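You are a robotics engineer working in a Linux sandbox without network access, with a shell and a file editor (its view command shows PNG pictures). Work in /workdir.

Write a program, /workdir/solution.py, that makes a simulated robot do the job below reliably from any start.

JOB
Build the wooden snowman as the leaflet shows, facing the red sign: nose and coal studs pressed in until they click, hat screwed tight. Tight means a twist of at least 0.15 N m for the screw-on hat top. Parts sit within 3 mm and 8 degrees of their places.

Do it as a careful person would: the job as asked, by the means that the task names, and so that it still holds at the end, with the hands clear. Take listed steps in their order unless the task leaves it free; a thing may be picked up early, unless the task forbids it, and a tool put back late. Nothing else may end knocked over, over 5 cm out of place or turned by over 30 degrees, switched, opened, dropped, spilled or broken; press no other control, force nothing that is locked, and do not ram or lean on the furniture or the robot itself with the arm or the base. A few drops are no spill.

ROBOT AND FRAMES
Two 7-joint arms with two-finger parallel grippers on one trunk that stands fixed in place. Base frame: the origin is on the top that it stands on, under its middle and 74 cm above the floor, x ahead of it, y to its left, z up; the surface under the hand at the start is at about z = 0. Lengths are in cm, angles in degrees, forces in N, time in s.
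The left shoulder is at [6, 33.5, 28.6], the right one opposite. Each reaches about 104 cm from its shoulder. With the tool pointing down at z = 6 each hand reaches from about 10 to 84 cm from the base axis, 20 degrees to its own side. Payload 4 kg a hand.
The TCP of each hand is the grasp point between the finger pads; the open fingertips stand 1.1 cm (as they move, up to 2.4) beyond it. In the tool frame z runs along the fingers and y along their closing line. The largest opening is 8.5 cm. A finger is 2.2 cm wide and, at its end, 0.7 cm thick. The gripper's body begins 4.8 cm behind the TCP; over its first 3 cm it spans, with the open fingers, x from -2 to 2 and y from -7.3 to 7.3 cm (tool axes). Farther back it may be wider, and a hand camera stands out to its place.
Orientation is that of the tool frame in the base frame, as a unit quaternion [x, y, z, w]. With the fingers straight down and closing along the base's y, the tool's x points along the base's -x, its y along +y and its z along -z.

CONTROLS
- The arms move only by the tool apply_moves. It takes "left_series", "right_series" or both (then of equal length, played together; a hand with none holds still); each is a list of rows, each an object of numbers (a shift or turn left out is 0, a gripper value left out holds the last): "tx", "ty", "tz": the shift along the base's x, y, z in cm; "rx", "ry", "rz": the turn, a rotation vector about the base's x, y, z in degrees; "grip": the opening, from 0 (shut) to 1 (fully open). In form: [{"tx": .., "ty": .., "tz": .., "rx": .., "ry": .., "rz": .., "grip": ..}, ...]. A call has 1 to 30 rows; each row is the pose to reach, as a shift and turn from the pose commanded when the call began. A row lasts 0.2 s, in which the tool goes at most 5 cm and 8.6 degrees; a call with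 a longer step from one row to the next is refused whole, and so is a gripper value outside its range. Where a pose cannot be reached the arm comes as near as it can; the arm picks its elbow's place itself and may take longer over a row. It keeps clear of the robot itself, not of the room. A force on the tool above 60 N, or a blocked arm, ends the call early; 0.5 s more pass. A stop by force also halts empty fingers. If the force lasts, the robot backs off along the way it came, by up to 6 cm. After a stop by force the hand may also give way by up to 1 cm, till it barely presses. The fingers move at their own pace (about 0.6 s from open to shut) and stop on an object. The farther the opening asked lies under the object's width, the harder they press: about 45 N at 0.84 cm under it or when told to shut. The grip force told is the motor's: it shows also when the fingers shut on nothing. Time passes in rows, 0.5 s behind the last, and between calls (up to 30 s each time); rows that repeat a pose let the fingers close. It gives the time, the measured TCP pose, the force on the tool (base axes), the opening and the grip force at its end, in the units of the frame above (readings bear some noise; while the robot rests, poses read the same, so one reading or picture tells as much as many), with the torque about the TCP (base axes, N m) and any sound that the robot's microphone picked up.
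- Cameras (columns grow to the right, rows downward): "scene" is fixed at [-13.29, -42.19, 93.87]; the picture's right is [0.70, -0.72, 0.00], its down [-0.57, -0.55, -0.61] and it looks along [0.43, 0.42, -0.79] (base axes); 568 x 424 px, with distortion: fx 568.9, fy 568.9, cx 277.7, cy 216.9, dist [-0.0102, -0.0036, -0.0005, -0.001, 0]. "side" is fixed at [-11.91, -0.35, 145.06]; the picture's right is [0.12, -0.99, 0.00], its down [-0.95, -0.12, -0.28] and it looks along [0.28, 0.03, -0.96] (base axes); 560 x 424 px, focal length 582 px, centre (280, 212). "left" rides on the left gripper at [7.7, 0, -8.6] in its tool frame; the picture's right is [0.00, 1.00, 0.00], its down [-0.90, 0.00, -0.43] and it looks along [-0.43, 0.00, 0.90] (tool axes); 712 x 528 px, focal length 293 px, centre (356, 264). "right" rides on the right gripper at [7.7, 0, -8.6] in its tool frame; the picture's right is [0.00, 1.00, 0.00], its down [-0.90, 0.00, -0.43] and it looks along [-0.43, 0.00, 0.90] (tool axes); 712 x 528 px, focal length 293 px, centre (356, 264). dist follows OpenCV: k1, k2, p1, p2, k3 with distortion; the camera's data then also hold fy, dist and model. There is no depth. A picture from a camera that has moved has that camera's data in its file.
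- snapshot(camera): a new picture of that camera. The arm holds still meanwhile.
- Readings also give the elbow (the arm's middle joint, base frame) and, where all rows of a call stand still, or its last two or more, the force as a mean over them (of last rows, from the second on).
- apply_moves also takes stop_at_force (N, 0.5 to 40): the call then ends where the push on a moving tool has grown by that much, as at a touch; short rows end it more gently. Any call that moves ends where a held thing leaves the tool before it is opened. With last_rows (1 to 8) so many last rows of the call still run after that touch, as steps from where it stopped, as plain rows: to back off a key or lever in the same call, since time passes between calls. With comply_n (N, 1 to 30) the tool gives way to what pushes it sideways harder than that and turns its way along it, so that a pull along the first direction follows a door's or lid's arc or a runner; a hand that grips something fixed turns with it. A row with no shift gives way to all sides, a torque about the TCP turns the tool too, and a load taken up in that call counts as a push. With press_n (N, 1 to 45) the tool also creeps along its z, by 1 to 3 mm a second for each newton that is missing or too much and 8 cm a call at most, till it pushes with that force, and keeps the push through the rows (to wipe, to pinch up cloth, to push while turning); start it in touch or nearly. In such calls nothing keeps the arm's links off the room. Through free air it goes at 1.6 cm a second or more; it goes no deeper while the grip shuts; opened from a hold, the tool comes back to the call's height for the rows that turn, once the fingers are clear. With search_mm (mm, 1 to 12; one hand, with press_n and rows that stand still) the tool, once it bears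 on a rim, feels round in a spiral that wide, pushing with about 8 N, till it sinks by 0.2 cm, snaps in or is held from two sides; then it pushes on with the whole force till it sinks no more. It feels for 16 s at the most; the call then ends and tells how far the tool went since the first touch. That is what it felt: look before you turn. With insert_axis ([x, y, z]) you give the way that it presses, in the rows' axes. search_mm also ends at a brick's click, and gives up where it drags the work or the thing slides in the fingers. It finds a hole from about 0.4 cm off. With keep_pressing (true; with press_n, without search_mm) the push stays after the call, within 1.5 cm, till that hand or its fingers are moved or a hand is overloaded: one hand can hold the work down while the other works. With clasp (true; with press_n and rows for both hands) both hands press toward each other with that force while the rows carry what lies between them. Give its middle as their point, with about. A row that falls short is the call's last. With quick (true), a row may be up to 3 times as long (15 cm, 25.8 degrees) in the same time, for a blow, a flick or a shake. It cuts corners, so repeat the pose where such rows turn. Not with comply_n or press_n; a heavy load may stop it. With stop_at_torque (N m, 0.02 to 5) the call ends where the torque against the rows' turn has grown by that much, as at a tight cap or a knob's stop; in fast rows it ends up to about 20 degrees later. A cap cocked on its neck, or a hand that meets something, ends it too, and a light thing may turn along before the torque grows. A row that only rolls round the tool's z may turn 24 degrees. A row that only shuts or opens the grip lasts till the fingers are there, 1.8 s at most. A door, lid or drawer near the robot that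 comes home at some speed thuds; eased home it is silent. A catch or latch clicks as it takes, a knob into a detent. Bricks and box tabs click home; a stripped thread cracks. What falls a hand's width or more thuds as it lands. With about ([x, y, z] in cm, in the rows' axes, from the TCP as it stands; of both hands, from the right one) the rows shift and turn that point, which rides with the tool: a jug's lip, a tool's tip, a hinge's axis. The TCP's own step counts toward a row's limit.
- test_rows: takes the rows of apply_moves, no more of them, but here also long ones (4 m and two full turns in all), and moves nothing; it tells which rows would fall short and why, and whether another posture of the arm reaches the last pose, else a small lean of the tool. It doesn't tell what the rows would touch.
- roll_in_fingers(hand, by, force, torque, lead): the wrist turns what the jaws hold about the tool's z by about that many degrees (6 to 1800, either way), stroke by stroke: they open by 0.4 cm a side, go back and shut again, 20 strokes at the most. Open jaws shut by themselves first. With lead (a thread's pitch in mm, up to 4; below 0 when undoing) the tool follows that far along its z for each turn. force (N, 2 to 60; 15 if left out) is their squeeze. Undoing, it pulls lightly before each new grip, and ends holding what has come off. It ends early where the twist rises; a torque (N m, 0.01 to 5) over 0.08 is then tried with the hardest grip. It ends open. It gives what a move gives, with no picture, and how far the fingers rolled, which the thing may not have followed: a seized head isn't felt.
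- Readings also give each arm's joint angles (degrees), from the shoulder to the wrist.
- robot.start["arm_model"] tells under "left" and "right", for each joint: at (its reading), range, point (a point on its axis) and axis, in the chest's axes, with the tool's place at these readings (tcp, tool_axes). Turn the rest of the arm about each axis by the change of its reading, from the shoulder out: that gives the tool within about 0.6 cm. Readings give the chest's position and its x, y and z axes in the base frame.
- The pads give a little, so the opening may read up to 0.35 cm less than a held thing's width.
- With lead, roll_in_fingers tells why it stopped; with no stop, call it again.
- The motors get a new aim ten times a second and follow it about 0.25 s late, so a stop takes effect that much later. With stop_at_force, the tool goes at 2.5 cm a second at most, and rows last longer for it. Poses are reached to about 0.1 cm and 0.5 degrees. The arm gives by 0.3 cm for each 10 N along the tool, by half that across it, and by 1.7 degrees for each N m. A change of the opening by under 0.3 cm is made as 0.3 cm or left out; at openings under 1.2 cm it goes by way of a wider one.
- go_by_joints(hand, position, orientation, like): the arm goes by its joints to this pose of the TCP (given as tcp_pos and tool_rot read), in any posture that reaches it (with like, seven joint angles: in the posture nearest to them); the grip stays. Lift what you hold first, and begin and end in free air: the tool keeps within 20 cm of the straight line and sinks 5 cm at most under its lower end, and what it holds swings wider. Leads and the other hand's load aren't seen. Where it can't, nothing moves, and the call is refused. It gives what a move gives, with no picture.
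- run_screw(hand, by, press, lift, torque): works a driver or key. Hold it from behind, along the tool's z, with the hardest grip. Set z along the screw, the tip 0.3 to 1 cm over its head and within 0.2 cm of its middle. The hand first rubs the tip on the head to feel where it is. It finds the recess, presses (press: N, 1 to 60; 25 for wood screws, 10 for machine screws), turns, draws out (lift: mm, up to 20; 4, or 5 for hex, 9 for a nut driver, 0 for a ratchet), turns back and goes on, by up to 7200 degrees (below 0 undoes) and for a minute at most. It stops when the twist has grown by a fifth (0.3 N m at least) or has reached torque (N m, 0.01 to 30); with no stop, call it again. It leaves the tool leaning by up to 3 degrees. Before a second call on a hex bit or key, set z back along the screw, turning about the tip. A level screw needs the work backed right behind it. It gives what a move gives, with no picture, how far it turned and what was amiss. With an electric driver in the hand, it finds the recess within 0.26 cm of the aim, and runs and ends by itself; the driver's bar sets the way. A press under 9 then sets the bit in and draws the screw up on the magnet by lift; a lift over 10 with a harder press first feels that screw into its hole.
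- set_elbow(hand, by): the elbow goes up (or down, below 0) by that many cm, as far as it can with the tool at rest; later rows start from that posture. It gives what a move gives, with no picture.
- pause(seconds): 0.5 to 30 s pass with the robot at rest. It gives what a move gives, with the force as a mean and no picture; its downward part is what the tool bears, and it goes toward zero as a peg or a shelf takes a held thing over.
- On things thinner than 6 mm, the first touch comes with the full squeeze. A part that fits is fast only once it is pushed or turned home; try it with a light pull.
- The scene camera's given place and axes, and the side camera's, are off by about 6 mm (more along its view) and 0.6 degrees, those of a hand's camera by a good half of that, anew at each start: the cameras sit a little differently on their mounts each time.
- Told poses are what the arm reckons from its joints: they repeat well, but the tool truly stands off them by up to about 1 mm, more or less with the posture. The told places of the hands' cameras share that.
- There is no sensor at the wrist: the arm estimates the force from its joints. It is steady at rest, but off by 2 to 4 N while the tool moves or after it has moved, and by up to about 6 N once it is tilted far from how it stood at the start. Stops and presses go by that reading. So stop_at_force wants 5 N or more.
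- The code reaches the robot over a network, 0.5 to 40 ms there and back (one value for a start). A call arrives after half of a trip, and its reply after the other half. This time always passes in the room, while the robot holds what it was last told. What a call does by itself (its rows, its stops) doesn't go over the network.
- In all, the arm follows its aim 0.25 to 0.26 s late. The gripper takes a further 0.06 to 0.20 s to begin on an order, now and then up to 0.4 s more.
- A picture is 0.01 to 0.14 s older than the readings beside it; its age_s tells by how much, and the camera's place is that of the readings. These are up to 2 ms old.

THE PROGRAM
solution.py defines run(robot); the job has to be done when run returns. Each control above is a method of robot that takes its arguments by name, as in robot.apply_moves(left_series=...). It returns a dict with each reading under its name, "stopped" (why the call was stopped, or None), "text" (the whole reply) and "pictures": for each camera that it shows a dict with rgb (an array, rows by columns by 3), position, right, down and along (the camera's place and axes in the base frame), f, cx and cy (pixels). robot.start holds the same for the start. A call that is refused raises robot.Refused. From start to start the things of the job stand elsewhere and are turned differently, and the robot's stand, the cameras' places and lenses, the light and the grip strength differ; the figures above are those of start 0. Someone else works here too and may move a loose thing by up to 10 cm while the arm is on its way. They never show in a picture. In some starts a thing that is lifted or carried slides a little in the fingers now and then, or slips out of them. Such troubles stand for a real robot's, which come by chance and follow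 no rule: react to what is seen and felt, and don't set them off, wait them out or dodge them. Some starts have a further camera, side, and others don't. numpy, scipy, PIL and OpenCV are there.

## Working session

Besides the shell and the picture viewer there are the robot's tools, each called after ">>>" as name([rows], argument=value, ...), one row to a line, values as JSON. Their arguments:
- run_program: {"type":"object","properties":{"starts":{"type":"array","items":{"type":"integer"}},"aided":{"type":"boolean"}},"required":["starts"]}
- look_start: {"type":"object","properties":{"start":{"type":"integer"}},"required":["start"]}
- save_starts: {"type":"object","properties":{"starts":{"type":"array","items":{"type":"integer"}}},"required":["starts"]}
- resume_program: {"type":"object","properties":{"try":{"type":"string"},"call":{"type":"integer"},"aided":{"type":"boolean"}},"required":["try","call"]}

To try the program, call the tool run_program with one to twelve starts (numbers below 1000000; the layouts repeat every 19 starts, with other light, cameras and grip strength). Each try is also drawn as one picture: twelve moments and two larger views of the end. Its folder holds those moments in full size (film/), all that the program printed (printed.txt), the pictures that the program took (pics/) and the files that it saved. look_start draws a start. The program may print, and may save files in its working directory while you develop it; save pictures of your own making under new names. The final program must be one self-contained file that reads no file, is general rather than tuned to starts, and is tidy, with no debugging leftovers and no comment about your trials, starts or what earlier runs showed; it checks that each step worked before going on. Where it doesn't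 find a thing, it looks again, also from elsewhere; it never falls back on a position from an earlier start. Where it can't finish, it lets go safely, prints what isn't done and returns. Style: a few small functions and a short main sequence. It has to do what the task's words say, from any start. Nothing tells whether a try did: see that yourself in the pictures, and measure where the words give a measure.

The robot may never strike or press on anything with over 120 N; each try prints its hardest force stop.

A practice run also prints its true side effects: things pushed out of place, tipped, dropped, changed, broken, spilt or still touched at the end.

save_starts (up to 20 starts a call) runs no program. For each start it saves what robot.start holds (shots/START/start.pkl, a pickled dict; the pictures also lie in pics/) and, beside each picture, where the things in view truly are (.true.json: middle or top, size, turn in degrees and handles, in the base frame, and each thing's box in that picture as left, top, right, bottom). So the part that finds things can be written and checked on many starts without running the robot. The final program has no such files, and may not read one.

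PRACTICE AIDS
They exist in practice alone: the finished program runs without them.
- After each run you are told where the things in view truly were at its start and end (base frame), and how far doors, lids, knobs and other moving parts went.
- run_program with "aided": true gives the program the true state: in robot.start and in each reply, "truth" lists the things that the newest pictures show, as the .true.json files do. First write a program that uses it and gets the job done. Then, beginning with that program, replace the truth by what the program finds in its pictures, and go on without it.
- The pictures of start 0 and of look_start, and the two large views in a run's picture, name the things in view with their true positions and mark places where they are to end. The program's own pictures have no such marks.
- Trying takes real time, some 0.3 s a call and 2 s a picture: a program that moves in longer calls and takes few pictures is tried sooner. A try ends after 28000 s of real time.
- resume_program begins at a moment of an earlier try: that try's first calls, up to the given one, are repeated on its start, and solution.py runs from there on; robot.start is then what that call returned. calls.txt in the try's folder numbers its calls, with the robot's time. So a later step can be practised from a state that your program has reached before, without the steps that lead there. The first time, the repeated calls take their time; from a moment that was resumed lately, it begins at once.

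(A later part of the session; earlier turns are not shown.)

View /workdir/runs/017_start106/film.png

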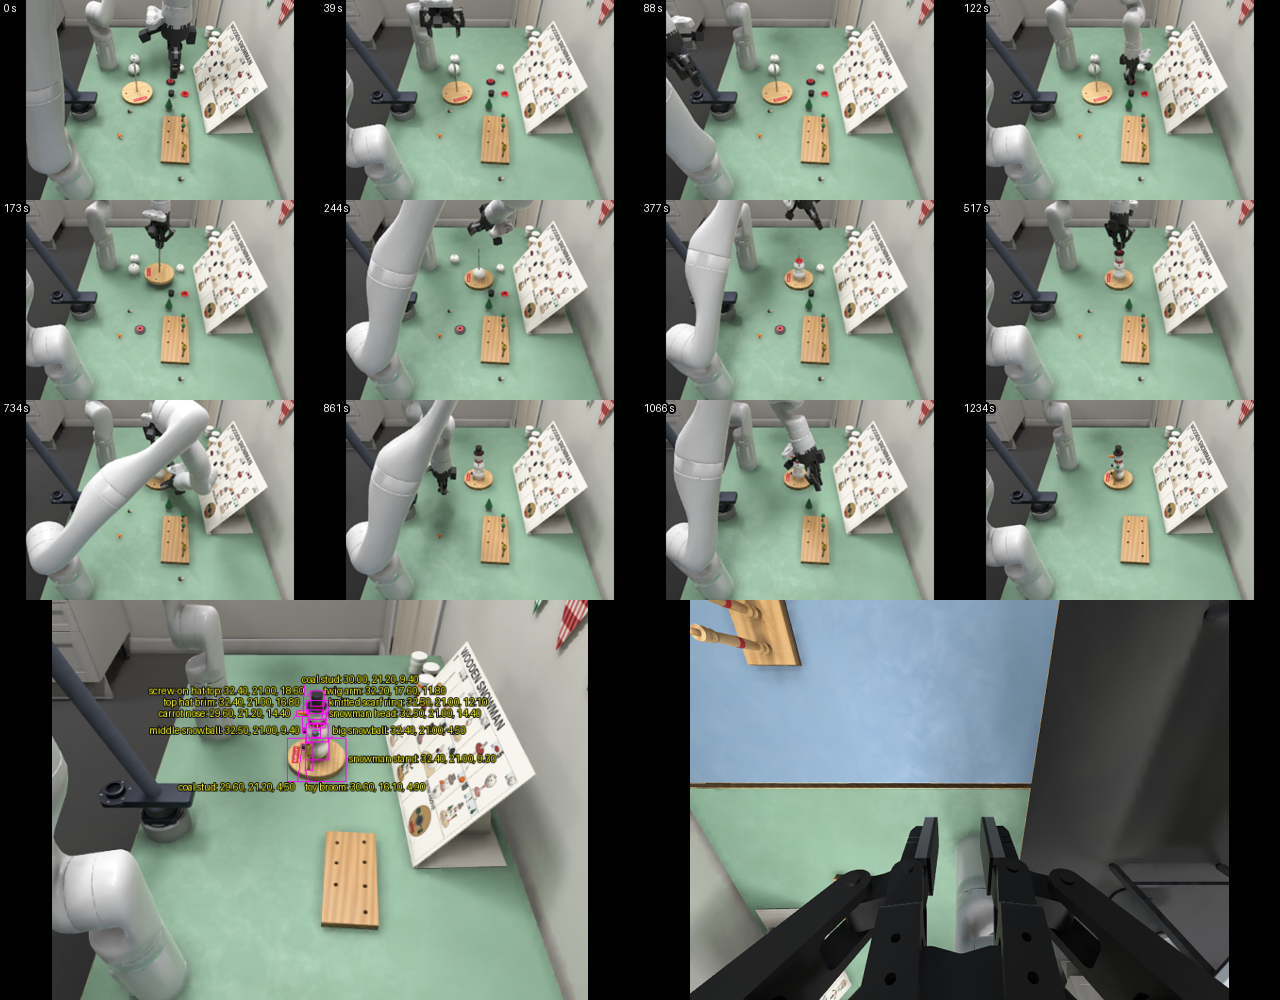

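```bash
cd /workdir/runs; grep -v 'go_by' 017_start106/log.txt | cut -c1-190 | awk '/>> fetch hat/{p=1} p' | head -150
```

```text
>> fetch hat
   plan hat [32.8  21.   18.15] ('left', 1.01, 'h', 1.6, 'tilt 0', 'cam', 'low') 1.4s
>> take hat
   way to the hat left 1.01 z [-0.  0. -1.] x [ 1.   -0.01 -0.  ]
[250] 497s apply l [38.53 10.78 10.98] F [0.6 0.2 0.7] Tz 0.06 w 4.23 0.1 [ 34  27   0 113   0  40 -33]    
[251] snap left
[252] 498s apply l [38.48 10.78 10.03] F [ 1.  -1.2  1.6] Tz 0.07 w 4.23 0.0 [ 35  28   0 114   0  38 -34]    
[253] 502s apply l [38.48 10.89  2.97] F [ 0.7 -0.3  1.9] Tz -0.05 w 4.23 0.1 [ 34  37   0 117   0  26 -33] {'stop_at_force': 12}   
[254] 503s apply l [38.47 10.79  2.99] F [ 1.5 -0.1  1.2] Tz -0.01 w 4.23 0.1 [ 34  37   0 116   0  26 -33]    
[255] 504s apply l [38.47 10.8   2.99] F [ 1.5 -0.1  1.3] Tz -0.01 w 2.83 23.7 [ 34  37   0 116   0  26 -33]    
[256] 506s apply l [38.52 10.74  6.49] F [-0.1  0.4 -0.2] Tz -0.07 w 2.83 23.8 [ 34  33   0 115   0  32 -33]    
>> insert hat
   way to the place of the hat left 1.0 z [ 0. -0. -1.] x [ 0.5   0.86 -0.  ]
[262] snap left
     truth hat [32.8, 21.0, 22.1] -23.0 0 model [32.77 20.98 22.03] -23
[263] 515s apply l [32.85 21.   22.73] F [ 0.8 -0.7  0.1] Tz 0.02 w 2.83 24.3 [ 29   4   6 119  -1  57 -82]    
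[264] snap left
     truth hat [32.9, 21.1, 21.0] -23.0 0 model [32.87 21.02 20.94] -23
[265] 516s apply l [32.73 21.01 22.04] F [-0.1  0.9  1.6] Tz -0.08 w 2.83 23.8 [ 29   4   6 120  -1  56 -83]    
[266] 517s apply l [32.78 20.98 21.9 ] F [-0.2  0.   1.4] Tz -0.05 w 2.83 23.8 [ 29   4   6 120  -1  56 -82]    
[267] 518s apply l [32.75 20.95 21.12] F [ 0.  -1.4  2.1] Tz -0.02 w 2.83 23.2 [ 29   5   6 121  -1  54 -83] {'stop_at_force': 8}   
[268] snap left
     truth hat [32.8, 21.0, 19.3] -23.0 0 model [32.77 20.97 19.33] -22
[269] 553s roll_ l [32.53 21.   20.9 ] F [ 1.3 -0.6  0. ] Tz 0.1 w 4.21 0.1 [ 11   6 -14 121   1  54  95] {'by': 540}  {'fingers rolled': 540.0, 'strokes': 4} 
[270] 554s apply l [32.53 21.   20.9 ] F [ 1.4 -0.7  0.2] Tz 0.1 w 3.61 0.0 [ 11   6 -14 121   1  54  95]    
[271] 561s apply l [32.72 20.95 23.62] F [ 1.  -0.8  0.6] Tz 0.04 w 3.61 0.0 [ -16   76 -132  117   55  117  175]   {'left hand out of reach, approached as far as the arm can': 'row 28 (row 
!! insert the left arm fell short
>> recover hat
>> screw_tight hat
   way to the hat left 0.94 z [-0. -0. -1.] x [ 0.99  0.14 -0.  ]
[273] 574s apply l [32.81 21.02 26.17] F [-0.8 -0.7  0.6] Tz -0.03 w 4.21 0.1 [-46  10 -78 113  11  65 -44]    
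>> hold_stand
   way to hold the stand right 0.69 z [-0.37  0.64 -0.67] x [-0.33  0.58  0.74]
[274] 576s apply r [ 10.   -62.03  38.02] F [ 1.1  0.9 -0.1] Tz 0.17 w 0.0 18.7 [-82  -3   0  96   0  87  -7]    
[279] 588s apply r [36.46 14.63  4.66] F [ 1.  -0.3  0.4] Tz 0.21 w 0.0 19.1 [ 30  55  -5  95 -65  50 140] {'stop_at_force': 8}   
[280] 590s apply r [36.42 14.62  4.26] F [-2.2 -8.9 19. ] Tz 0.22 w 0.0 14.2 [ 30  56  -5  94 -65  50 141] {'press_n': 20}   
[281] snap left
     truth hat [32.5, 21.0, 19.1] 156.0 0 model [32.8  21.   19.35] -22
     truth brim [32.6, 21.0, 16.8] -10.0 0 model [32.8  21.   16.85] -8
     truth scarf [32.6, 21.0, 12.1] 5.0 0 model [32.8  21.   12.15] 7
     truth head [32.6, 21.0, 14.4] -94.0 90 model [32.8  21.   14.45] 179
     truth middle [32.6, 21.0, 9.4] -93.0 90 model [32.8  21.    9.45] -180
     truth big [32.6, 20.9, 4.5] -93.0 90 model [32.8 21.   4.5] 179
     truth stand [32.5, 21.0, 9.3] -93.0 0 model [32.8 21.   9.3] -180
[282] 596s apply l [32.48 20.99 20.83] F [ 1.3 -0.6  1.9] Tz 0.06 w 4.21 0.0 [ -33   54 -108  120   51   86   62] {'stop_at_force': 10}   
[283] 657s roll_ l [32.58 21.01 20.68] F [ 0.2 -0.2 -0.7] Tz 0.02 w 4.21 0.1 [ -28   64 -115  120   54   96  173] {'by': 900}  {'fingers rolled': 840.0, 'strokes': 6} 
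[284] 734s roll_ l [32.64 21.07 20.38] F [ 0.6 -0.5 -0.2] Tz -0.02 w 4.21 0.1 [-38  20 -76 120  22  56  62] {'by': 900} the twist at the wrist rose to the torque asked for {'fingers rolled':
[285] 739s apply l [32.78 21.01 26.18] F [ 0.4 -1.1 -0.1] Tz -0.07 w 4.21 0.1 [-26   4 -51 113   3  64 -35]    
[286] 740s apply r [37.95 12.2   6.19] F [ 1.7 -1.4  0.2] Tz 0.24 w 0.0 18.7 [ 28  53  -4  95 -62  52 139]    
[287] snap left
     truth scarf [32.6, 21.1, 12.1] 4.0 0 model [32.5  21.   12.15] 4
     truth head [32.7, 21.0, 14.4] -94.0 90 model [32.5  21.   14.45] 173
     truth middle [32.6, 21.1, 9.4] -93.0 90 model [32.5  21.    9.45] 174
     truth big [32.6, 21.0, 4.5] -94.0 90 model [32.5 21.   4.5] 174
>> fetch stud1
   plan stud1 [30.46 21.15  4.5 ] ('right', 0.61, 'h', 2.3, 'tilt 90', 'cam', 'high') 0.2s
>> take stud1
   way to the stud right 0.61 z [-0.  0. -1.] x [-0.99 -0.12  0.  ]
[295] 765s apply r [ 39.15 -29.99  10.56] F [0.4 2.2 1.1] Tz 0.2 w 2.81 0.1 [  48   32   59  125  -40   45 -135]    
[296] snap right
[297] 766s apply r [ 39.04 -30.01   9.66] F [0.8 0.4 0.8] Tz 0.15 w 2.81 0.0 [  47   32   58  127  -42   43 -133]    
[298] 770s apply r [ 39.16 -29.93   2.57] F [1.3 0.2 1.1] Tz 0.19 w 2.81 0.0 [  37   41   45  129  -57   33 -120] {'stop_at_force': 12}   
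[299] 771s apply r [ 39.12 -29.91   2.6 ] F [0.9 0.1 0.4] Tz 0.13 w 2.81 0.1 [  37   41   45  129  -57   33 -121]    
[300] 772s apply r [ 39.12 -29.91   2.59] F [0.8 0.1 0.4] Tz 0.14 w 1.36 24.5 [  37   41   45  129  -57   33 -121]    
[301] 774s apply r [ 39.11 -29.94   6.07] F [ 0.   0.4 -0.5] Tz 0.12 w 1.36 24.2 [  42   37   51  128  -49   38 -128]    
>> insert stud1
   way to the place of the stud right 0.62 z [ 0.05  0.79 -0.61] x [-1.    0.07  0.01]
[313] snap right
     truth stud1 [26.6, 21.3, 4.4] -94.0 90 model [26.55 21.37  4.45] 86
[314] 791s apply r [26.19 19.99  5.65] F [ 1.3 -1.   1.3] Tz 0.27 w 1.36 23.8 [  71   51   19  127 -143   58 -108]    
[315] snap right
     truth stud1 [27.6, 21.3, 4.5] -94.0 90 model [27.57 21.4   4.5 ] 86
[316] 792s apply r [26.99 19.9   5.69] F [ 1.6 -0.9  0.8] Tz 0.43 w 1.36 23.7 [  69   51   19  127 -141   57 -108]    
[317] 793s apply r [27.11 19.91  5.68] F [ 1.6 -0.5  1. ] Tz 0.35 w 1.36 23.9 [  70   51   19  127 -142   57 -108]    
[318] 794s apply r [27.95 19.8   5.68] F [1.8 1.9 1.5] Tz 0.37 w 1.36 24.3 [  68   51   19  126 -140   57 -108] {'stop_at_force': 8}   
[319] snap right
     truth stud1 [29.3, 21.2, 4.5] -94.0 90 model [29.33 21.21  4.53] 86
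[320] 795s apply r [28.01 19.73  5.6 ] F [ 1.9 -0.2  0.8] Tz 0.28 w 2.16 0.0 [  68   51   19  126 -140   57 -108]    
[321] 796s apply r [25.14 20.    5.7 ] F [2.1 0.1 0.6] Tz 0.42 w 2.16 0.1 [  72   51   18  128 -145   58 -106]    
[322] snap right
     truth stud1 [29.3, 21.2, 4.4] -106.0 102 model [29.46 21.22  4.5 ] 86
>> click_in stud1
   way to press the stud in right 0.93 z [ 0.06  0.91 -0.41] x [0.03 0.41 0.91]
[328] 808s apply r [31.52 14.83  7.2 ] F [ 2.3 -1.2  1. ] Tz 0.42 w 8.51 0.1 [  15   66  -33  130 -144   52 -146]    
[329] snap right
     truth stud1 [29.3, 21.2, 4.4] -106.0 102 model [29.46 21.22  4.5 ] 86
[330] 811s apply r [31.9  20.32  4.89] F [ 3.  -0.3  1.6] Tz 0.57 w 8.51 0.2 [  22   69  -34  122 -149   51 -146] {'stop_at_force': 10}   
[331] 812s apply r [31.89 20.31  4.91] F [ 2.1 -0.6  2.2] Tz 0.56 w 7.2 6.7 [  22   69  -34  122 -149   51 -146]    
[332] 818s apply r [31.97 20.3   4.95] F [ 0.5 -2.5  3.9] Tz 0.55 w 7.08 12.6 [  21   69  -34  122 -149   51 -147]    
[333] 824s apply r [32.11 20.27  4.95] F [ 3.5 -1.2  3.8] Tz 0.38 w 6.67 23.8 [  21   69  -34  122 -149   51 -147]   {'heard': 'snap'} 
[334] 825s apply r [32.11 20.26  4.95] F [1.4 0.8 1. ] Tz 0.45 w 8.51 0.1 [  21   69  -34  122 -149   51 -147]    
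[335] 827s apply r [31.4  14.93  7.23] F [ 1.1 -0.1  0. ] Tz 0.23 w 8.51 0.1 [  15   66  -33  130 -146   53 -145]    
>> face big
   way to look there right 0.8 z [ 0.68  0.18 -0.71] x [-0.68 -0.18 -0.71]
[343] snap right
     truth scarf [32.7, 21.1, 12.1] 5.0 0 model [32.6  21.   12.15] 4
     truth head [32.7, 21.1, 14.4] -94.0 90 model [32.6  21.   14.45] 176
     truth middle [32.7, 21.1, 9.4] -93.0 90 model [32.6  21.    9.45] 177
>> fetch stud2
   plan stud2 [30.85 21.16  9.45] ('right', 0.77, 'h', 2.3, 'tilt 90', 'cam', 'high') 0.6s
>> take stud2
   way to the stud right 0.77 z [ 0.  0. -1.] x [-1.  0.  0.]
[344] 846s apply r [25.66 20.09 14.91] F [1.7 1.3 0.5] Tz 0.17 w 2.81 0.1 [  92   40    0  100 -116  -50 -125]    
[347] snap right
[348] 851s apply r [18.82  0.38  9.55] F [-0.3 -0.5  0.9] Tz 0.17 w 2.81 0.0 [  33   37  -52  119 -138  -44 -111]    
[349] 854s apply r [18.82  0.36  2.64] F [0.9 0.7 0.9] Tz 0.25 w 2.81 0.1 [  40   44  -40  122 -127  -34 -120] {'stop_at_force': 12}   
[350] 855s apply r [18.82  0.37  2.63] F [0.3 1.  0.3] Tz 0.27 w 2.81 0.1 [  41   43  -40  122 -127  -34 -121]    
[351] 856s apply r [18.82  0.37  2.62] F [0.4 0.9 0.5] Tz 0.28 w 1.36 23.4 [  41   43  -40  122 -127  -34 -121]    
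[352] 858s apply r [18.82  0.43  6.07] F [ 0.1  1.1 -0.3] Tz 0.08 w 1.36 23.4 [  37   40  -45  121 -133  -39 -115]    
>> insert stud2
   way to the place of the stud right 0.79 z [ 0.06  0.99 -0.13] x [-1.    0.06  0.  ]
[366] snap right
     truth stud2 [26.9, 21.4, 9.4] -93.0 90 model [26.99 21.38  9.41] 87
[367] 877s apply r [26.48 19.58  9.79] F [ 1.4 -1.6  0.5] Tz 0.38 w 1.36 24.0 [  47   69   -3  130 -142   96  -76]    
[368] snap right
     truth stud2 [27.8, 21.4, 9.5] -93.0 90 model [27.86 21.41  9.54] 87
[369] 878s apply r [27.43 19.43  9.67] F [ 1.6 -2.3  0.3] Tz 0.32 w 1.36 24.2 [  46   69   -2  129 -141   95  -77]    
[370] 879s apply r [27.42 19.43  9.62] F [ 1.9 -2.1  0.5] Tz 0.53 w 1.36 23.7 [  46   70   -3  129 -140   96  -76]    
[371] 880s apply r [28.6  19.43  9.73] F [ 0.9 -0.6  0.4] Tz 0.3 w 1.36 23.3 [  44   68   -2  128 -138   94  -78] {'stop_at_force': 8}   
[372] snap right
     truth stud2 [29.9, 21.2, 9.4] -93.0 90 model [29.96 21.28  9.48] 87
[373] 882s apply r [28.6  19.43  9.74] F [ 0.8 -1.1  0.1] Tz 0.3 w 2.16 0.0 [  45   68   -1  128 -139   94  -79]    
[374] 883s apply r [25.5  19.55  9.63] F [ 3.2 -0.5  0.2] Tz 0.72 w 2.16 0.0 [  48   70   -4  131 -143   97  -74]    
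[375] snap right
     truth stud2 [29.7, 21.3, 9.3] -96.0 102 model [29.85 21.24  9.45] 87
>> click_in stud2
   way to press the stud in right 0.88 z [ 0.05  0.99 -0.14] x [0.01 0.14 0.99]
[381] 895s apply r [31.59 14.26 10.38] F [ 1.1 -0.8  1. ] Tz 0.37 w 8.51 0.0 [  12   74  -28  130 -127   70 -147]    
[382] snap right
     truth stud2 [29.7, 21.3, 9.3] -96.0 102 model [29.85 21.24  9.45] 87
[383] 898s apply r [31.93 20.06  9.63] F [ 2.7 -1.5  0.3] Tz 0.55 w 8.51 0.0 [  18   75  -31  122 -132   66 -150] {'stop_at_force': 10}   
[384] 899s apply r [31.98 20.05  9.66] F [ 3.5 -1.4  1.1] Tz 0.55 w 6.33 5.0 [  18   75  -31  122 -132   66 -150]    
[385] 905s apply r [31.98 20.13  9.64] F [ 4.7 -2.5  1.1] Tz 0.54 w 6.28 10.9 [  18   75  -31  122 -133   66 -150]    
[386] 911s apply r [32.01 20.11  9.65] F [ 5.  -2.1  1.6] Tz 0.36 w 5.89 23.6 [  18   74  -31  122 -133   66 -150]   {'heard': 'snap'} 
[387] 912s apply r [31.94 20.14  9.64] F [ 1.9 -2.2  0.4] Tz 0.53 w 8.51 0.0 [  18   75  -31  122 -133   66 -150]    
[388] 914s apply r [31.61 14.19 10.36] F [1.3 0.  1. ] Tz 0.41 w 8.51 0.1 [  12   74  -28  130 -126   70 -148]    
>> face middle
   way to look there right 0.84 z [ 0.68  0.18 -0.71] x [-0.68 -0.18 -0.71]
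[396] snap right
     truth hat [32.5, 21.2, 18.6] -38.0 0 model [32.6 21.1 18.6] 178
     truth brim [32.5, 21.2, 16.8] -9.0 0 model [32.6  21.1  16.85] -10
     truth scarf [32.5, 21.2, 12.1] 5.0 0 model [32.6  21.1  12.15] 5
     truth head [32.5, 21.2, 14.4] -93.0 90 model [32.6  21.1  14.45] 176
     truth middle [32.5, 21.2, 9.4] -92.0 90 model [32.6  21.1   9.45] 177
     truth big [32.5, 21.2, 4.5] -93.0 90 model [32.6 21.1  4.5] 177
     truth stand [32.5, 21.2, 9.3] -92.0 0 model [32.6 21.1  9.3] 178
>> fetch nose
   plan nose [31.25 21.27 14.45] ('left', 0.55, 'h', 2.35, 'tilt 104', 'cam', 'high') 0.2s
>> take nose
   way to the nose left 0.55 z [ 0. -0. -1.] x [-0.6  0.8 -0. ]
```

```bash
cd /workdir/runs && grep -v 'go_by' 017_start106/log.txt | cut -c1-170 | awk '/>> fetch nose/{p=1} p' | grep -v 'truth \(hat\|brim\|scarf\|big\|stand\|head\|middle\)' | sed 's/\[[ 0-9-]*\] *\({\|$\)/\1/' | head -150
```

```text
>> fetch nose
   plan nose [31.25 21.27 14.45] ('left', 0.55, 'h', 2.35, 'tilt 104', 'cam', 'high') 0.2s
>> take nose
   way to the nose left 0.55 z [ 0. -0. -1.] x [-0.6  0.8 -0. ]
[402] 940s apply l [ 9.99 62.   38.02] F [ 0.9  0.4 -0.2] Tz -0.11 w 2.69 0.0 
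[407] snap left
[408] 952s apply l [ 16.68 -11.75   9.54] F [ 0.2 -0.9  1.7] Tz 0.0 w 2.69 0.1 
[409] 955s apply l [ 16.7  -11.78   2.55] F [-0.8 -1.4  1.4] Tz -0.04 w 2.69 0.2 {'stop_at_force': 12}   
[410] 956s apply l [ 16.68 -11.77   2.68] F [0.6 0.3 0.2] Tz 0.0 w 2.69 0.1 
[411] 958s apply l [ 16.68 -11.78   2.67] F [0.2 0.5 1.5] Tz 0.02 w 1.24 23.6 
[412] 959s apply l [ 16.68 -11.73   6.12] F [-0.1  0.1 -1.5] Tz -0.03 w 1.24 24.3 
>> insert nose
   way to the place of the nose left 0.63 z [-0.29 -0.96 -0.  ] x [-0.96  0.29  0.  ]
[427] snap left
     truth nose [26.5, 21.6, 14.5] 85.0 89 model [26.48 21.56 14.45] -93
[428] 987s apply l [27.54 23.53 14.46] F [-0.7  0.1  6.3] Tz 0.25 w 1.24 23.7 
[429] snap left
     truth nose [27.5, 21.5, 14.5] 85.0 89 model [27.44 21.4  14.45] -93
[430] 988s apply l [28.28 23.45 14.45] F [ 0.3 -0.5  5.4] Tz 0.02 w 1.24 24.2 
[431] 989s apply l [28.38 23.45 14.34] F [-0.1  0.2  6.3] Tz 0.12 w 1.24 24.2 
[432] 990s apply l [29.52 23.41 14.45] F [-0.5  0.4  5. ] Tz 0.11 w 1.24 23.9 {'stop_at_force': 8}   
[433] snap left
     truth nose [29.5, 21.4, 14.5] 85.0 89 model [29.47 21.38 14.5 ] -93
[434] 991s apply l [29.52 23.41 14.44] F [ 0.1 -0.1  5.3] Tz 0.08 w 2.05 0.0 
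[435] 992s apply l [26.56 23.68 14.44] F [ 0.5 -0.3  5.6] Tz 0.08 w 2.05 0.0 
[436] snap left
     truth stud2 [30.1, 21.3, 9.4] -92.0 90 model [29.9  21.29  9.45] 178
     truth nose [29.5, 21.3, 14.4] 87.0 91 model [29.35 21.36 14.45] -93
>> click_in nose
   way to press the nose in left 0.81 z [-0.05 -1.   -0.  ] x [-0. -0.  1.]
[447] 1018s apply l [31.43 28.08 14.45] F [-0.4  1.5  6.6] Tz 0.24 w 8.49 0.2 
[448] snap left
     truth stud2 [30.1, 21.3, 9.4] -92.0 90 model [29.9  21.29  9.45] 178
     truth nose [29.5, 21.3, 14.4] 87.0 91 model [29.35 21.36 14.45] -93
[449] 1021s apply l [30.99 22.03 14.41] F [0.8 0.4 5.7] Tz -0.08 w 8.49 0.0 {'stop_at_force': 10}   
[450] 1022s apply l [31.08 22.04 14.46] F [3.5 1.  7.1] Tz -0.09 w 6.88 2.0 
[451] 1028s apply l [31.05 22.06 14.47] F [2.3 0.9 5.4] Tz -0.1 w 6.88 8.9 
[452] 1033s apply l [31.06 22.08 14.48] F [3.4 0.8 8.2] Tz 0.07 w 6.76 23.6 {'heard': 'snap'} 
[453] 1034s apply l [31.04 22.08 14.45] F [1.4 1.6 5.9] Tz -0.02 w 8.51 0.0 
[454] 1036s apply l [31.39 28.1  14.5 ] F [ 0.1 -1.1  7. ] Tz 0.09 w 8.51 0.0 
>> face head
   way to look there right 0.71 z [ 0.68  0.18 -0.71] x [-0.68 -0.18 -0.71]
[466] snap right
     truth stud1 [29.6, 21.2, 4.5] -93.0 90 model [29.5 21.3  4.5] 178
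     truth stud2 [30.0, 21.2, 9.4] -92.0 90 model [29.9  21.29  9.45] 178
>> fetch broom
   plan broom [30.73 16.16  0.45] ('right', 0.88, 'h', 7.8, 'tilt 20', 'cam', 'high') 0.8s
>> take broom
   way to the broom right 0.88 z [-0.16  0.3  -0.94] x [-0.43  0.84  0.34]
[467] 1064s apply r [26.2  20.22 24.84] F [ 1.4  0.1 -1.3] Tz 0.21 w 3.08 0.1 
[471] snap right
[472] 1071s apply r [ 42.88 -24.38  16.19] F [0.9 0.3 1.5] Tz 0.34 w 3.08 0.1 
[473] 1075s apply r [ 41.66 -22.13   9.67] F [1.5 0.4 0.4] Tz 0.36 w 3.08 0.1 {'stop_at_force': 12}   
[474] 1076s apply r [ 41.75 -22.11   9.65] F [ 1.7 -0.2  0.8] Tz 0.33 w 3.08 0.1 
[475] 1077s apply r [ 41.86 -22.12   9.69] F [ 1.6 -0.3  0.7] Tz 0.18 w 1.61 23.6 
[476] 1078s apply r [ 41.79 -22.17  13.2 ] F [ 0.  -0.1  1.2] Tz 0.12 w 1.61 24.0 
>> insert broom
   way to the place of the broom right 0.84 z [-0.11  0.32 -0.94] x [-0.32  0.88  0.34]
[483] snap right
     truth broom [30.7, 16.2, 8.4] -100.0 0 model [30.7  16.16  8.34] -100
[484] 1088s apply r [30.91 15.67 12.31] F [ 0.7 -0.1  0.2] Tz 0.22 w 1.61 24.2 
[485] snap right
     truth broom [30.7, 16.2, 7.4] -100.0 0 model [30.74 16.18  7.42] -99
[486] 1089s apply r [30.94 15.6  11.53] F [-0.1 -0.5  0.3] Tz 0.26 w 1.61 23.6 
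[487] 1090s apply r [30.89 15.7  11.4 ] F [-0.4 -0.2  0.3] Tz 0.11 w 1.61 23.7 
[488] 1092s apply r [30.88 15.67  9.86] F [-0.3  0.9  1.2] Tz 0.3 w 1.61 23.7 {'stop_at_force': 8}   
[489] snap right
     truth broom [30.6, 16.2, 5.0] -100.0 1 model [30.69 16.18  4.97] -100
[490] 1093s apply r [30.92 15.64  9.83] F [0.1 0.5 0.9] Tz 0.21 w 2.48 0.0 
[491] 1094s apply r [30.9  15.64 13.31] F [-0.2  0.1  0.8] Tz 0.03 w 2.48 0.0 
[492] snap right
     truth broom [30.6, 16.2, 4.9] -100.0 0 model [30.73 16.16  4.8 ] -100
>> fetch tree
   plan tree [33.17 26.08  0.8 ] ('left', 0.65, 'h', 2.1, 'tilt 20', 'cam', 'low') 3.4s
>> take tree
   way to the tree left 0.65 z [-0.13  0.32 -0.94] x [ 0.35 -0.87 -0.34]
[497] 1109s apply l [10.   61.98 37.94] F [-0.2  1.2 -0.5] Tz 0.06 w 4.53 0.0 
[502] snap left
     truth broom [30.6, 16.2, 4.9] -100.0 0 model [30.73 16.16  4.8 ] -100
[503] 1119s apply l [38.29 -0.36 10.45] F [ 0.  -0.7 -0.5] Tz 0.09 w 4.53 0.0 
[504] 1122s apply l [37.39  1.8   3.82] F [-0.6 -0.1 -0.1] Tz 0.15 w 4.53 0.0 {'stop_at_force': 12}   
[505] 1123s apply l [37.37  1.78  3.93] F [-0.7 -1.  -0.1] Tz 0.04 w 4.53 0.0 
[506] 1124s apply l [37.37  1.8   3.89] F [-0.3 -1.   0.3] Tz 0.06 w 3.13 24.0 
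[507] 1126s apply l [37.33  1.81  7.42] F [-1.5 -0.1 -0.9] Tz -0.06 w 3.13 24.2 
>> insert tree
   way to the place of the tree left 0.73 z [-0.06 -0.34 -0.94] x [ 0.16  0.93 -0.34]
[518] snap left
     truth broom [30.6, 16.2, 4.9] -100.0 0 model [30.73 16.16  4.8 ] -100
     truth tree [33.1, 26.2, 7.5] -9.0 1 model [33.17 26.11  7.5 ] -10
[519] 1141s apply l [33.22 26.71  7.  ] F [ 0.1 -0.5  1. ] Tz 0.05 w 3.13 23.3 
[520] snap left
     truth broom [30.6, 16.2, 4.9] -100.0 0 model [30.73 16.16  4.8 ] -100
     truth tree [33.1, 26.2, 6.7] -9.0 1 model [33.1  26.06  6.66] -10
[521] 1142s apply l [33.35 26.55  5.96] F [0.2 0.3 0.9] Tz 0.03 w 3.13 24.0 
[522] 1142s apply l [33.33 26.56  5.97] F [ 0.  -0.8  1.9] Tz 0.04 w 3.13 23.9 
[523] 1144s apply l [33.3  26.64  5.53] F [ 0.5 -0.3  2. ] Tz -0.03 w 3.13 24.1 {'stop_at_force': 8} stopped in row 1 (left hand): the force
[524] 1147s apply l [33.34 26.66  4.48] F [ 1.4 -0.3  2.7] Tz -0.06 w 3.13 23.8 {'press_n': 8, 'search_mm': 3} stopped in row 3 (left hand):
[525] snap left
     truth broom [30.6, 16.1, 4.9] -101.0 0 model [30.73 16.16  4.8 ] -100
     truth tree [33.2, 26.1, 4.2] -9.0 1 model [33.22 26.15  4.18] -9
[526] 1148s apply l [33.33 26.66  4.47] F [0.4 0.  1.8] Tz -0.07 w 3.96 0.1 
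[527] 1150s apply l [33.22 26.74  7.87] F [-0.2 -0.2  1.2] Tz -0.05 w 3.96 0.1 
[528] snap left
     truth broom [30.6, 16.1, 4.9] -101.0 0 model [30.73 16.06  4.8 ] -100
     truth tree [33.2, 26.1, 4.2] -9.0 0 model [33.17 25.98  3.95] -9
>> fetch twig1
   plan twig1 [32.35 20.1  10.08] ('left', 0.96, 'h', 5.2, 'tilt 0', 'cam', 'low') 0.7s
>> take twig1
   way to the twig left 0.96 z [ 0.  0. -1.] x [-0.05 -1.   -0.  ]
[529] 1152s apply l [33.23 26.74  7.86] F [-0.4 -0.3  1.3] Tz -0.04 w 2.83 0.1 
[534] snap left
     truth broom [30.6, 16.1, 4.9] -101.0 0 model [30.73 16.06  4.8 ] -100
     truth tree [33.2, 26.1, 4.2] -9.0 0 model [33.17 25.98  3.95] -9
[535] 1162s apply l [ 42.01 -10.7   14.39] F [ 1.4 -0.5  1.8] Tz 0.05 w 2.83 0.0 
[536] 1165s apply l [ 42.14 -10.72   7.32] F [0.4 0.9 1.4] Tz 0.06 w 2.83 0.0 {'stop_at_force': 12}   
[537] 1166s apply l [ 42.15 -10.73   7.37] F [0.5 0.9 1.4] Tz 0.06 w 2.83 0.0 
[538] 1167s apply l [ 42.15 -10.69   7.45] F [1.5 0.9 0.7] Tz 0.04 w 1.36 23.7 
[539] 1169s apply l [ 42.08 -10.69  10.93] F [-0.1  1.  -1. ] Tz -0.01 w 1.36 23.8 
>> insert twig1
   way to the place of the twig left 1.01 z [ 0.04  0.82 -0.57] x [-0.16 -0.56 -0.81]
[544] snap left
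     truth broom [30.6, 16.1, 4.9] -101.0 0 model [30.73 16.06  4.8 ] -100
     truth tree [33.2, 26.1, 4.2] -9.0 0 model [33.17 25.98  3.95] -9
     truth twig1 [32.0, 14.5, 13.9] -7.0 55 model [32.06 14.69 13.87] -7
[545] 1175s apply l [32.   12.47 15.6 ] F [-1.2 -0.8  1.4] Tz 0.03 w 1.36 23.9 
[546] snap left
     truth broom [30.6, 16.1, 4.9] -101.0 0 model [30.73 16.06  4.8 ] -100
     truth tree [33.2, 26.1, 4.2] -9.0 0 model [33.17 25.98  3.95] -9
     truth twig1 [32.1, 15.6, 13.3] -7.0 55 model [32.1  15.55 13.32] -7
[547] 1176s apply l [32.   13.07 15.07] F [-2.  -1.7  1.4] Tz -0.05 w 1.36 23.4 
[548] 1177s apply l [32.03 13.2  15.08] F [-0.7 -0.5  0.7] Tz 0.06 w 1.36 23.6 
[549] 1178s apply l [32.12 14.41 14.17] F [-1.7 -0.9  1.6] Tz -0.04 w 1.36 24.0 {'stop_at_force': 8}   
[550] snap left
     truth broom [30.6, 16.1, 4.9] -101.0 0 model [30.73 16.06  4.8 ] -100
     truth tree [33.2, 26.1, 4.2] -9.0 0 model [33.17 25.98  3.95] -9
     truth twig1 [32.3, 17.5, 11.9] -7.0 55 model [32.25 17.49 11.9 ] -7
[551] 1180s apply l [32.13 14.39 14.18] F [-1.4  0.5  1.4] Tz -0.02 w 2.16 0.1 
[552] 1181s apply l [31.92 11.4  16.15] F [-1.8  0.5  0.1] Tz 0.05 w 2.16 0.0 
[553] snap left
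     truth broom [30.6, 16.1, 4.9] -101.0 0 model [30.73 16.06  4.8 ] -100
     truth tree [33.2, 26.1, 4.2] -9.0 0 model [33.17 25.98  3.95] -9
>> fetch twig2
   plan twig2 [32.45 21.9  10.08] ('left', 0.97, 'h', 5.2, 'tilt 0', 'cam', 'low') 0.6s
>> take twig2
   way to the twig left 0.97 z [-0. -0. -1.] x [ 0.94  0.33 -0.  ]
[555] 1188s apply l [42.42 -5.64 15.39] F [ 0.3 -0.2  1. ] Tz 0.03 w 2.76 0.1 
[556] snap left
     truth broom [30.6, 16.1, 4.9] -101.0 0 model [30.73 16.06  4.8 ] -100
     truth tree [33.2, 26.1, 4.2] -9.0 0 model [33.17 25.98  3.95] -9
[557] 1189s apply l [42.37 -5.75 14.35] F [0.4 0.8 1.7] Tz 0.09 w 2.76 0.0 
```

```bash
cd /workdir/runs && for s in 102 105 0; do echo "=== $s"; grep -n '^>> \(set_aside\|straighten\|screw\|recover\|search\)\|^!!' 017_start$s/log.txt | tr '\n' ';' | cut -c1-1500; echo; done;  grep -v 'go_by' 017_start102/log.txt | cut -c1-190 | awk '/>> insert hat/{p=1} p' | grep -v 'truth \(brim\|scarf\|big\|head\|middle\)' | head -60
```

```text
=== 102
37:>> set_aside tree;66:>> set_aside scarf;101:>> set_aside stand;270:!! take the fingers missed the head;271:!! fetch the fingers missed the head;272:>> recover head;275:>> search head;435:>> straighten big;465:>> straighten big;500:>> screw_tight hat;581:!! insert moved ['stud1'];582:>> recover stud1;583:>> search stud1;640:>> set_aside stud1;648:!! set_aside the stud cannot be gripped;649:!! fetch the stud cannot be gripped;650:>> recover stud1;653:>> set_aside stud1;661:!! set_aside the stud cannot be gripped;662:!! fetch the stud cannot be gripped;663:>> recover stud1;666:>> set_aside stud1;674:!! set_aside the stud cannot be gripped;675:!! fetch the stud cannot be gripped;676:>> recover stud1;679:>> set_aside stud1;687:!! set_aside the stud cannot be gripped;688:!! fetch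 the stud cannot be gripped;689:>> recover stud1;

=== 105
38:>> set_aside stand;50:!! take the part slipped out of the fingers;51:!! set_aside the part slipped out of the fingers;52:!! set_up the part slipped out of the fingers;53:>> recover;54:>> search stand;89:>> set_aside stand;379:>> straighten big;384:!! straighten the right arm was stopped: stopped (right hand): the arm was blocked (hand on something outside); the commanded pose is now the measured one;385:>> recover big;386:>> straighten big;416:>> straighten big;442:>> screw_tight hat;562:!! click_in the stud did not click;563:>> recover stud1;832:!! insert the part slipped out of the fingers;833:>> recover tree;834:>> search tree;

=== 0
37:>> set_aside nose;68:>> set_aside hat;100:>> set_aside big;138:>> set_aside stand;416:>> set_aside hat;450:>> set_aside hat;521:>> straighten big;558:>> straighten big;586:!! face there is no free way for the right arm;587:!! straighten there is no free way for the right arm;588:>> recover big;589:>> straighten middle;621:>> straighten middle;661:>> screw_tight hat;906:!! click_in there is no free way for the left arm;907:>> recover nose;910:!! click_in there is no free way for the left arm;911:>> recover nose;914:!! click_in there is no free way for the left arm;915:>> recover nose;918:!! click_in there is no free way for the left arm;919:>> recover nose;922:!! click_in there is no free way for the left arm;923:>> recover nose;

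>> insert hat
   way to the place of the hat left 0.99 z [ 0.  0. -1.] x [-0.01 -1.   -0.  ]
[303] snap left
     truth hat [33.0, 13.9, 22.0] -174.0 1 model [33.02 13.8  22.04] -174
[304] 567s apply l [33.   13.72 22.85] F [ 0.4  1.5 -1.1] Tz 0.21 w 2.84 23.2 [ 36   9   1 113   0  59  55]    
[305] snap left
     truth hat [33.0, 13.9, 21.0] -174.0 1 model [33.   13.81 20.99] -173
[306] 568s apply l [33.   13.71 22.04] F [0.3 0.8 1.2] Tz 0.19 w 2.84 22.8 [ 36   9   1 114   0  57  55]    
[307] 569s apply l [32.96 13.72 21.9 ] F [ 0.7  0.3 -0.1] Tz 0.17 w 2.84 22.6 [ 36   9   1 114   0  56  56]    
[308] 570s apply l [32.94 13.69 21.2 ] F [-1.2 -1.  -1.6] Tz 0.14 w 2.84 22.7 [ 36  10   1 115   0  56  55] {'stop_at_force': 8}   
[309] snap left
     truth hat [33.0, 13.8, 19.3] -174.0 0 model [32.94 13.78 19.34] -173
[310] 615s roll_ l [33.07 13.93 21.12] F [-0.4  0.7  1.2] Tz 0.0 w 4.2 0.1 [ 24  10 -13 115   4  55  51] {'by': 540}  {'fingers rolled': 540.0, 'strokes': 5} 
[311] 616s apply l [33.07 13.93 21.12] F [-0.3  0.7  1. ] Tz 0.0 w 3.6 0.0 [ 24  10 -13 115   4  55  51]    
[312] 617s apply l [32.98 13.66 23.93] F [ 0.6  0.5 -0.1] Tz 0.06 w 3.6 0.0 [ 24   8 -14 111   2  61  53]    
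[313] snap left
     truth hat [33.2, 13.7, 19.2] 6.0 0 model [32.9  13.8  19.35] -173
     truth stand [33.2, 13.7, 9.3] -157.0 0 model [32.9 13.8  9.3] 179
>> straighten big
   way to turn the big ball left 0.55 z [-0.12  0.83 -0.54] x [-0.08  0.54  0.84]
[321] 634s apply l [28.99 10.99  7.72] F [-0.4 -1.1 -0.8] Tz -0.05 w 7.12 0.0 [  75   52  -18  122 -118  -73   -1]    
[322] 637s apply l [32.52 13.33  5.01] F [-1.8 -2.9 -0.5] Tz 0.1 w 7.12 0.0 [  71   56  -15  125 -110  -68   -5] {'stop_at_force': 10}   
[323] 639s apply l [32.51 13.33  5.02] F [-1.3 -2.7 -0.6] Tz 0.11 w 5.8 22.2 [  71   56  -15  125 -110  -68   -5]    
[324] 642s apply l [33.39 12.87  5.02] F [-2.2  1.6 -2.4] Tz -0.43 w 5.76 23.1 [  50   64  -11   82 -152  -92    8]    
[325] 643s apply l [33.35 12.82  5.02] F [-1.2 -0.1 -2. ] Tz -0.4 w 7.16 0.0 [  50   64  -11   82 -152  -92    8]    
[326] 644s apply l [33.86  8.79  7.81] F [ 0.2 -0.2 -0.5] Tz -0.21 w 7.16 0.1 [  52   64  -12   73 -153 -100   10]    
>> face big
   way to look there left 0.73 z [-0.   -0.87 -0.5 ] x [-0.   -0.5   0.87]
[336] snap left
>> straighten big
   way to turn the big ball left 0.56 z [ 0.66  0.52 -0.54] x [0.43 0.34 0.84]
[347] 696s apply l [33.4  12.82  5.07] F [-1.3 -0.8 -1.6] Tz -0.25 w 7.12 0.0 [  44   65  -17   80 -151  -96    3] {'stop_at_force': 10}   
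[348] 698s apply l [33.42 12.81  5.09] F [-1.1 -0.8 -0.6] Tz -0.25 w 5.8 23.3 [  44   65  -17   80 -151  -96    3]    
[349] 701s apply l [32.64 13.13  5.08] F [ 2.9 -1.2  4.9] Tz 0.04 w 5.8 22.4 [  65   57  -21  122 -112  -74   -4]    
[350] 702s apply l [32.64 13.13  5.08] F [ 0.7 -2.5  1.7] Tz 0.0 w 7.16 0.0 [  65   57  -21  122 -112  -74   -4]    
[351] 704s apply l [29.22 10.45  7.68] F [-0.1 -0.6 -0.4] Tz -0.22 w 7.16 0.2 [  69   54  -24  118 -119  -79   -1]    
>> face big
   way to look there right 0.72 z [ 0.25 -0.43 -0.87] x [-0.43  0.75 -0.5 ]
[364] snap right
>> screw_tight hat
   way to the hat right 0.99 z [-0. -0. -1.] x [ 0.86  0.51 -0.  ]
[365] 733s apply r [31.33 17.66 15.65] F [-2.5 -1.5  1.9] Tz 0.35 w 4.23 0.0 [74 59 -1 46 22 97 44]    
>> hold_stand
   way to hold the stand left 0.7 z [-0.45 -0.59 -0.67] x [-0.4  -0.53  0.74]
[368] 740s apply l [ 9.99 62.02 38.01] F [-0.7  1.3 -0.8] Tz 0.0 w 0.0 19.0 [-78  -3   4  96   0  87  -8]    
[371] 751s apply l [34.89 20.45  4.61] F [3.9 1.6 0.7] Tz -0.09 w 0.0 18.5 [-32  59 -37 108  -5  52 133] {'stop_at_force': 8}   
[372] 752s apply l [34.89 20.45  4.2 ] F [ 3.8  4.4 21.3] Tz 0.11 w 0.0 13.2 [-32  60 -37 108  -5  52 133] {'press_n': 20}   
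[373] snap right
[374] 754s apply r [33.25 13.56 20.95] F [0.7 0.9 1.7] Tz 0.3 w 4.23 0.0 [ 59  36   0  75   0  70 -29] {'stop_at_force': 10}   
[375] 817s roll_ r [33.22 13.68 20.64] F [-1.9 -0.6  1.9] Tz 0.01 w 4.2 0.0 [  77   37   31   77  -20   71 -174] {'by': 900}  {'fingers rolled': 880.0, 'strokes': 6} 
[376] 894s roll_ r [33.15 13.64 20.36] F [-2.5 -0.2  1.4] Tz 0.11 w 4.2 0.1 [ 56  36  -5  76   2  67 -49] {'by': 900} the twist at the wrist rose to the torque asked for {'fingers rolled': 8
[377] 896s apply r [33.24 13.56 26.  ] F [-1.  -1.7  0.1] Tz 0.23 w 4.2 0.0 [ 54  34 -10  69   6  78 -33]    
[378] 897s apply l [36.74 22.83  6.65] F [ 3.6  2.4 -0.1] Tz -0.15 w 0.0 18.5 [-35  57 -38 105  -5  58 133]    
[379] snap right
>> fetch stud1
   plan stud1 [32.36 15.58  4.5 ] ('right', 0.66, 'h', 2.3, 'tilt 90', 'cam', 'high') 0.2s
>> take stud1
   way to the stud right 0.66 z [ 0. -0. -1.] x [0.77 0.64 0.  ]
[382] 907s apply r [33.25 13.56 25.97] F [-0.9 -1.6  0. ] Tz 0.23 w 2.81 0.1 [ 54  34 -10  69   6  78 -33]    
[386] snap right
```

```bash
cd /workdir/runs && f(){ sed -n "$2p" 017_start$1/log.txt | cut -c1-200; echo; }; f 102 255,275; f 102 555,583; f 105 40,52; f 105 360,386
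```

```text
[185] 358s go_by r [28.25 22.92 12.27] F [ 2.5 -1.4  3.8] Tz 0.24 w 4.64 0.0 [ 85  41  -1 105  84  37  52] dq 1   
[186] snap right
   plan head [33.   13.8  12.65] ('right', 0.97, 'h', 1.85, 'tilt 0', 'cam', 'low') 0.7s
>> take head
   way to the head right 0.97 z [ 0. -0. -1.] x [-0.67  0.74 -0.  ]
[187] 360s go_by r [28.25 22.94 18.07] F [ 1.2 -2.6  1.7] Tz 0.2 w 4.64 0.1 [ 86  35   1 103  72  38  66] dq 0   
[188] 363s go_by r [36.66 22.17 17.68] F [ 0.5 -1.6  3.5] Tz 0.12 w 4.64 0.1 [75 45 -1 73 37 61 66] dq 1   
[189] 365s go_by r [33.55 26.36 17.97] F [-0.7 -1.3  0.4] Tz 0.18 w 4.64 0.1 [64 55 -1 42  1 83 67] dq 1   
[190] 367s go_by r [33.49 26.37 10.92] F [-0.4  0.   0.2] Tz 0.18 w 4.64 0.1 [64 58 -2 50  2 73 66] dq 1   
[191] 368s apply r [33.58 26.42 10.92] F [-1.4  0.3  0.2] Tz 0.17 w 5.56 0.2 [64 58 -2 49  2 73 66]    
[192] snap right
[193] 369s apply r [33.43 26.42  9.87] F [-0.2 -0.2  1.1] Tz 0.16 w 5.56 0.1 [65 58 -2 51  2 71 66]    
[194] 372s apply r [33.49 26.31  2.91] F [-0.2 -1.8  1.7] Tz 0.17 w 5.56 0.1 [64 63 -2 54  2 64 66] {'stop_at_force': 12}   
[195] 373s apply r [33.5  26.45  2.88] F [0.4 0.  0.5] Tz 0.05 w 5.56 0.1 [64 63 -2 53  2 64 66]    
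[196] 375s apply r [33.51 26.46  2.87] F [0.5 0.5 1. ] Tz 0.08 w 0.0 17.0 [64 62 -2 54  2 63 66]    
!! take the fingers missed the head
!! fetch the fingers missed the head
>> recover head
[197] 376s apply r [33.52 26.46  2.87] F [0.6 0.4 1.2] Tz 0.08 w 5.56 0.1 [64 62 -2 54  2 63 66]    
[198] 378s apply r [33.5  26.42 10.92] F [-0.8 -0.3  0.2] Tz -0.05 w 5.56 0.1 [64 58 -3 49  2 73 66]    
>> search head

[403] snap right
     truth stud1 [30.9, 19.2, 4.4] -157.0 90 model [30.85 19.16  4.43] 23
     truth middle [33.3, 13.5, 9.4] -157.0 90 model [33.2  13.6   9.45] 113
     truth big [33.3, 13.5, 4.5] -157.0 90 model [33.2 13.6  4.5] 113
     truth head [33.3, 13.5, 14.4] -157.0 90 model [33.2  13.6  14.45] 113
[404] 938s apply r [29.34 18.92  5.76] F [ 0.9 -2.6  2.2] Tz 0.21 w 1.36 22.9 [ 89  52   1 111 100  47 -68]    
[405] snap right
     truth stud1 [31.3, 18.3, 4.6] -157.0 90 model [31.23 18.27  4.63] 23
     truth middle [33.3, 13.5, 9.4] -157.0 90 model [33.2  13.6   9.45] 113
     truth big [33.3, 13.5, 4.5] -157.0 90 model [33.2 13.6  4.5] 113
     truth head [33.3, 13.5, 14.4] -157.0 90 model [33.2  13.6  14.45] 113
[406] 939s apply r [29.6  18.12  5.59] F [ 0.7 -2.7  3.6] Tz 0.42 w 1.36 22.9 [ 89  52   1 113 102  47 -71]    
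[407] 940s apply r [29.74 18.14  5.67] F [-0.4 -2.7  2.6] Tz 0.21 w 1.36 23.1 [ 89  52   1 112 102  47 -71]    
[408] 941s apply r [30.07 17.1   5.64] F [-1.9 -1.6  2.1] Tz 0.06 w 1.36 23.1 [ 88  51   1 115 104  47 -73] {'stop_at_force': 8}   
[409] snap right
     truth stud1 [32.0, 16.5, 4.5] -157.0 90 model [31.95 16.45  4.49] 23
     truth middle [33.3, 13.5, 9.4] -157.0 90 model [33.2  13.6   9.45] 113
     truth big [33.3, 13.5, 4.5] -157.0 90 model [33.2 13.6  4.5] 113
     truth head [33.3, 13.5, 14.4] -157.0 90 model [33.2  13.6  14.45] 113
[410] 942s apply r [30.07 17.09  5.63] F [-2.1 -1.6  2.4] Tz 0.06 w 2.16 0.0 [ 88  51   1 115 104  47 -73]    
[411] 944s apply r [28.91 19.81  5.63] F [ 0.7 -3.4  2.6] Tz 0.35 w 2.16 0.2 [ 89  52   0 109  98  47 -66]    
[412] snap right
     truth stud1 [33.1, 19.1, 2.4] -176.0 65 model [31.97 16.5   4.5 ] 23
     truth middle [33.3, 13.5, 9.4] -157.0 90 model [33.2  13.6   9.45] 113
     truth big [33.3, 13.5, 4.5] -157.0 90 model [33.2 13.6  4.5] 113
     truth head [33.3, 13.5, 14.4] -157.0 90 model [33.2  13.6  14.45] 113
!! insert moved ['stud1']
>> recover stud1
>> search stud1

>> take stand
   way to the stand right 1.02 z [ 0. -0. -1.] x [-0.89  0.45 -0.  ]
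[30] 99s apply r [24.08 -0.89 33.28] F [-1.2  0.1  1.2] Tz 0.12 w 2.16 0.0 [ 58   8  -4  93   0  79 119]    
[31] 102s go_by r [26.85 13.04 25.92] F [ 0.9 -0.4  1.5] Tz 0.03 w 2.16 0.1 [65 29 -1 77  0 74 88] dq 1   
[32] snap right
[33] 102s apply r [26.93 13.11 25.04] F [-0.2 -0.6  1.7] Tz 0.15 w 2.16 0.0 [65 30 -1 78  1 73 87]    
[34] 106s apply r [26.95 13.15 17.9 ] F [ 0.6 -0.3  2.7] Tz 0.16 w 2.16 0.2 [64 33 -2 85  1 62 87] {'stop_at_force': 12}   
[35] 107s apply r [26.87 13.12 18.05] F [-0.3 -0.5  0.8] Tz 0.16 w 2.16 0.1 [64 33 -2 85  1 62 87]    
[36] 108s apply r [26.88 13.15 17.93] F [-0.1  0.   1.2] Tz 0.15 w 0.76 37.9 [64 33 -2 85  1 62 87]    
[37] 110s apply r [26.85 13.09 21.46] F [0.  0.3 0.3] Tz 0.09 w 0.0 30.5 [65 31 -1 82  1 67 87]  stopped in row 5 (right hand): the held thing left the tool;  
!! take the part slipped out of the fingers
!! set_aside the part slipped out of the fingers
!! set_up the part slipped out of the fingers

[263] 499s apply r [29.19 14.01 22.8 ] F [ 1.2 -2.   0.4] Tz 0.13 w 2.83 37.7 [  33   46  -62   76 -140  -81  132]    
[264] snap right
     truth hat [29.2, 14.1, 21.0] -150.0 0 model [29.18 14.01 20.99] -150
[265] 500s apply r [29.18 14.03 22.01] F [-0.5 -0.4  2.3] Tz 0.3 w 2.83 37.7 [  33   47  -62   76 -139  -80  131]    
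[266] 501s apply r [29.21 13.96 21.92] F [-0.8  0.3  1.7] Tz 0.28 w 2.83 38.2 [  34   47  -62   76 -139  -80  131]    
[267] 502s apply r [29.18 13.93 21.12] F [ 0.7 -0.8 -0.3] Tz 0.05 w 2.83 38.0 [  33   47  -62   77 -139  -79  131] {'stop_at_force': 8}   
[268] snap right
     truth hat [29.2, 14.0, 19.3] -150.0 0 model [29.16 13.92 19.31] -150
[269] 537s roll_ r [29.35 14.19 21.05] F [-0.6 -0.2  0.6] Tz 0.01 w 4.2 0.0 [  39   41  -46   77 -151  -73  -41] {'by': 540}  {'fingers rolled': 540.0, 'strokes': 4} 
[270] 538s apply r [29.35 14.19 21.05] F [-0.7 -0.3  0.7] Tz 0.01 w 3.67 0.1 [  39   41  -46   77 -151  -73  -41]    
[271] 545s apply r [29.14 13.99 23.76] F [ 0.6 -1.   0.3] Tz 0.17 w 3.67 0.0 [  30   58  -85   74 -122  -94  121]    
[272] snap right
     truth hat [29.3, 14.2, 19.1] 30.0 0 model [29.2  14.   19.35] -150
     truth brim [29.2, 14.2, 16.8] 168.0 0 model [29.2  14.   16.85] 180
     truth scarf [29.3, 14.1, 12.1] -27.0 0 model [29.2  14.   12.15] -22
     truth head [29.3, 14.2, 14.4] -93.0 90 model [29.2  14.   14.45] -179
     truth middle [29.3, 14.2, 9.5] -94.0 90 model [29.2  14.    9.45] -180
     truth big [29.3, 14.2, 4.5] -94.0 90 model [29.2 14.   4.5] -180
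     truth stand [29.3, 14.2, 9.3] -94.0 0 model [29.2 14.   9.3] -180
>> straighten big
   way to turn the big ball right 0.91 z [-0.41  0.84 -0.34] x [-0.15  0.31  0.94]
[273] 548s go_by r [29.13 14.02 26.03] F [-1.   1.4 -0.4] Tz 0.02 w 3.67 0.0 [  30   56  -86   72 -123  -96  122] dq 2   
[274] 550s go_by r [57.2   6.13 36.36] F [-0.3  1.6  0.8] Tz -0.13 w 3.67 0.1 [ 20  46 -73  76 -90 -91 102] dq 4   
[275] 553s go_by r [67.18 -5.31 52.93] F [-1.6  1.1  0.1] Tz -0.36 w 3.67 0.1 [ 10  37 -65  84 -65 -87  84] dq 11 stopped (right hand): the arm was blocked (hand on something {'stops so far': 1} 
!! straighten the right arm was stopped: stopped (right hand): the arm was blocked (hand on something outside); the commanded pose is now the measured one
>> recover big
>> straighten big
```

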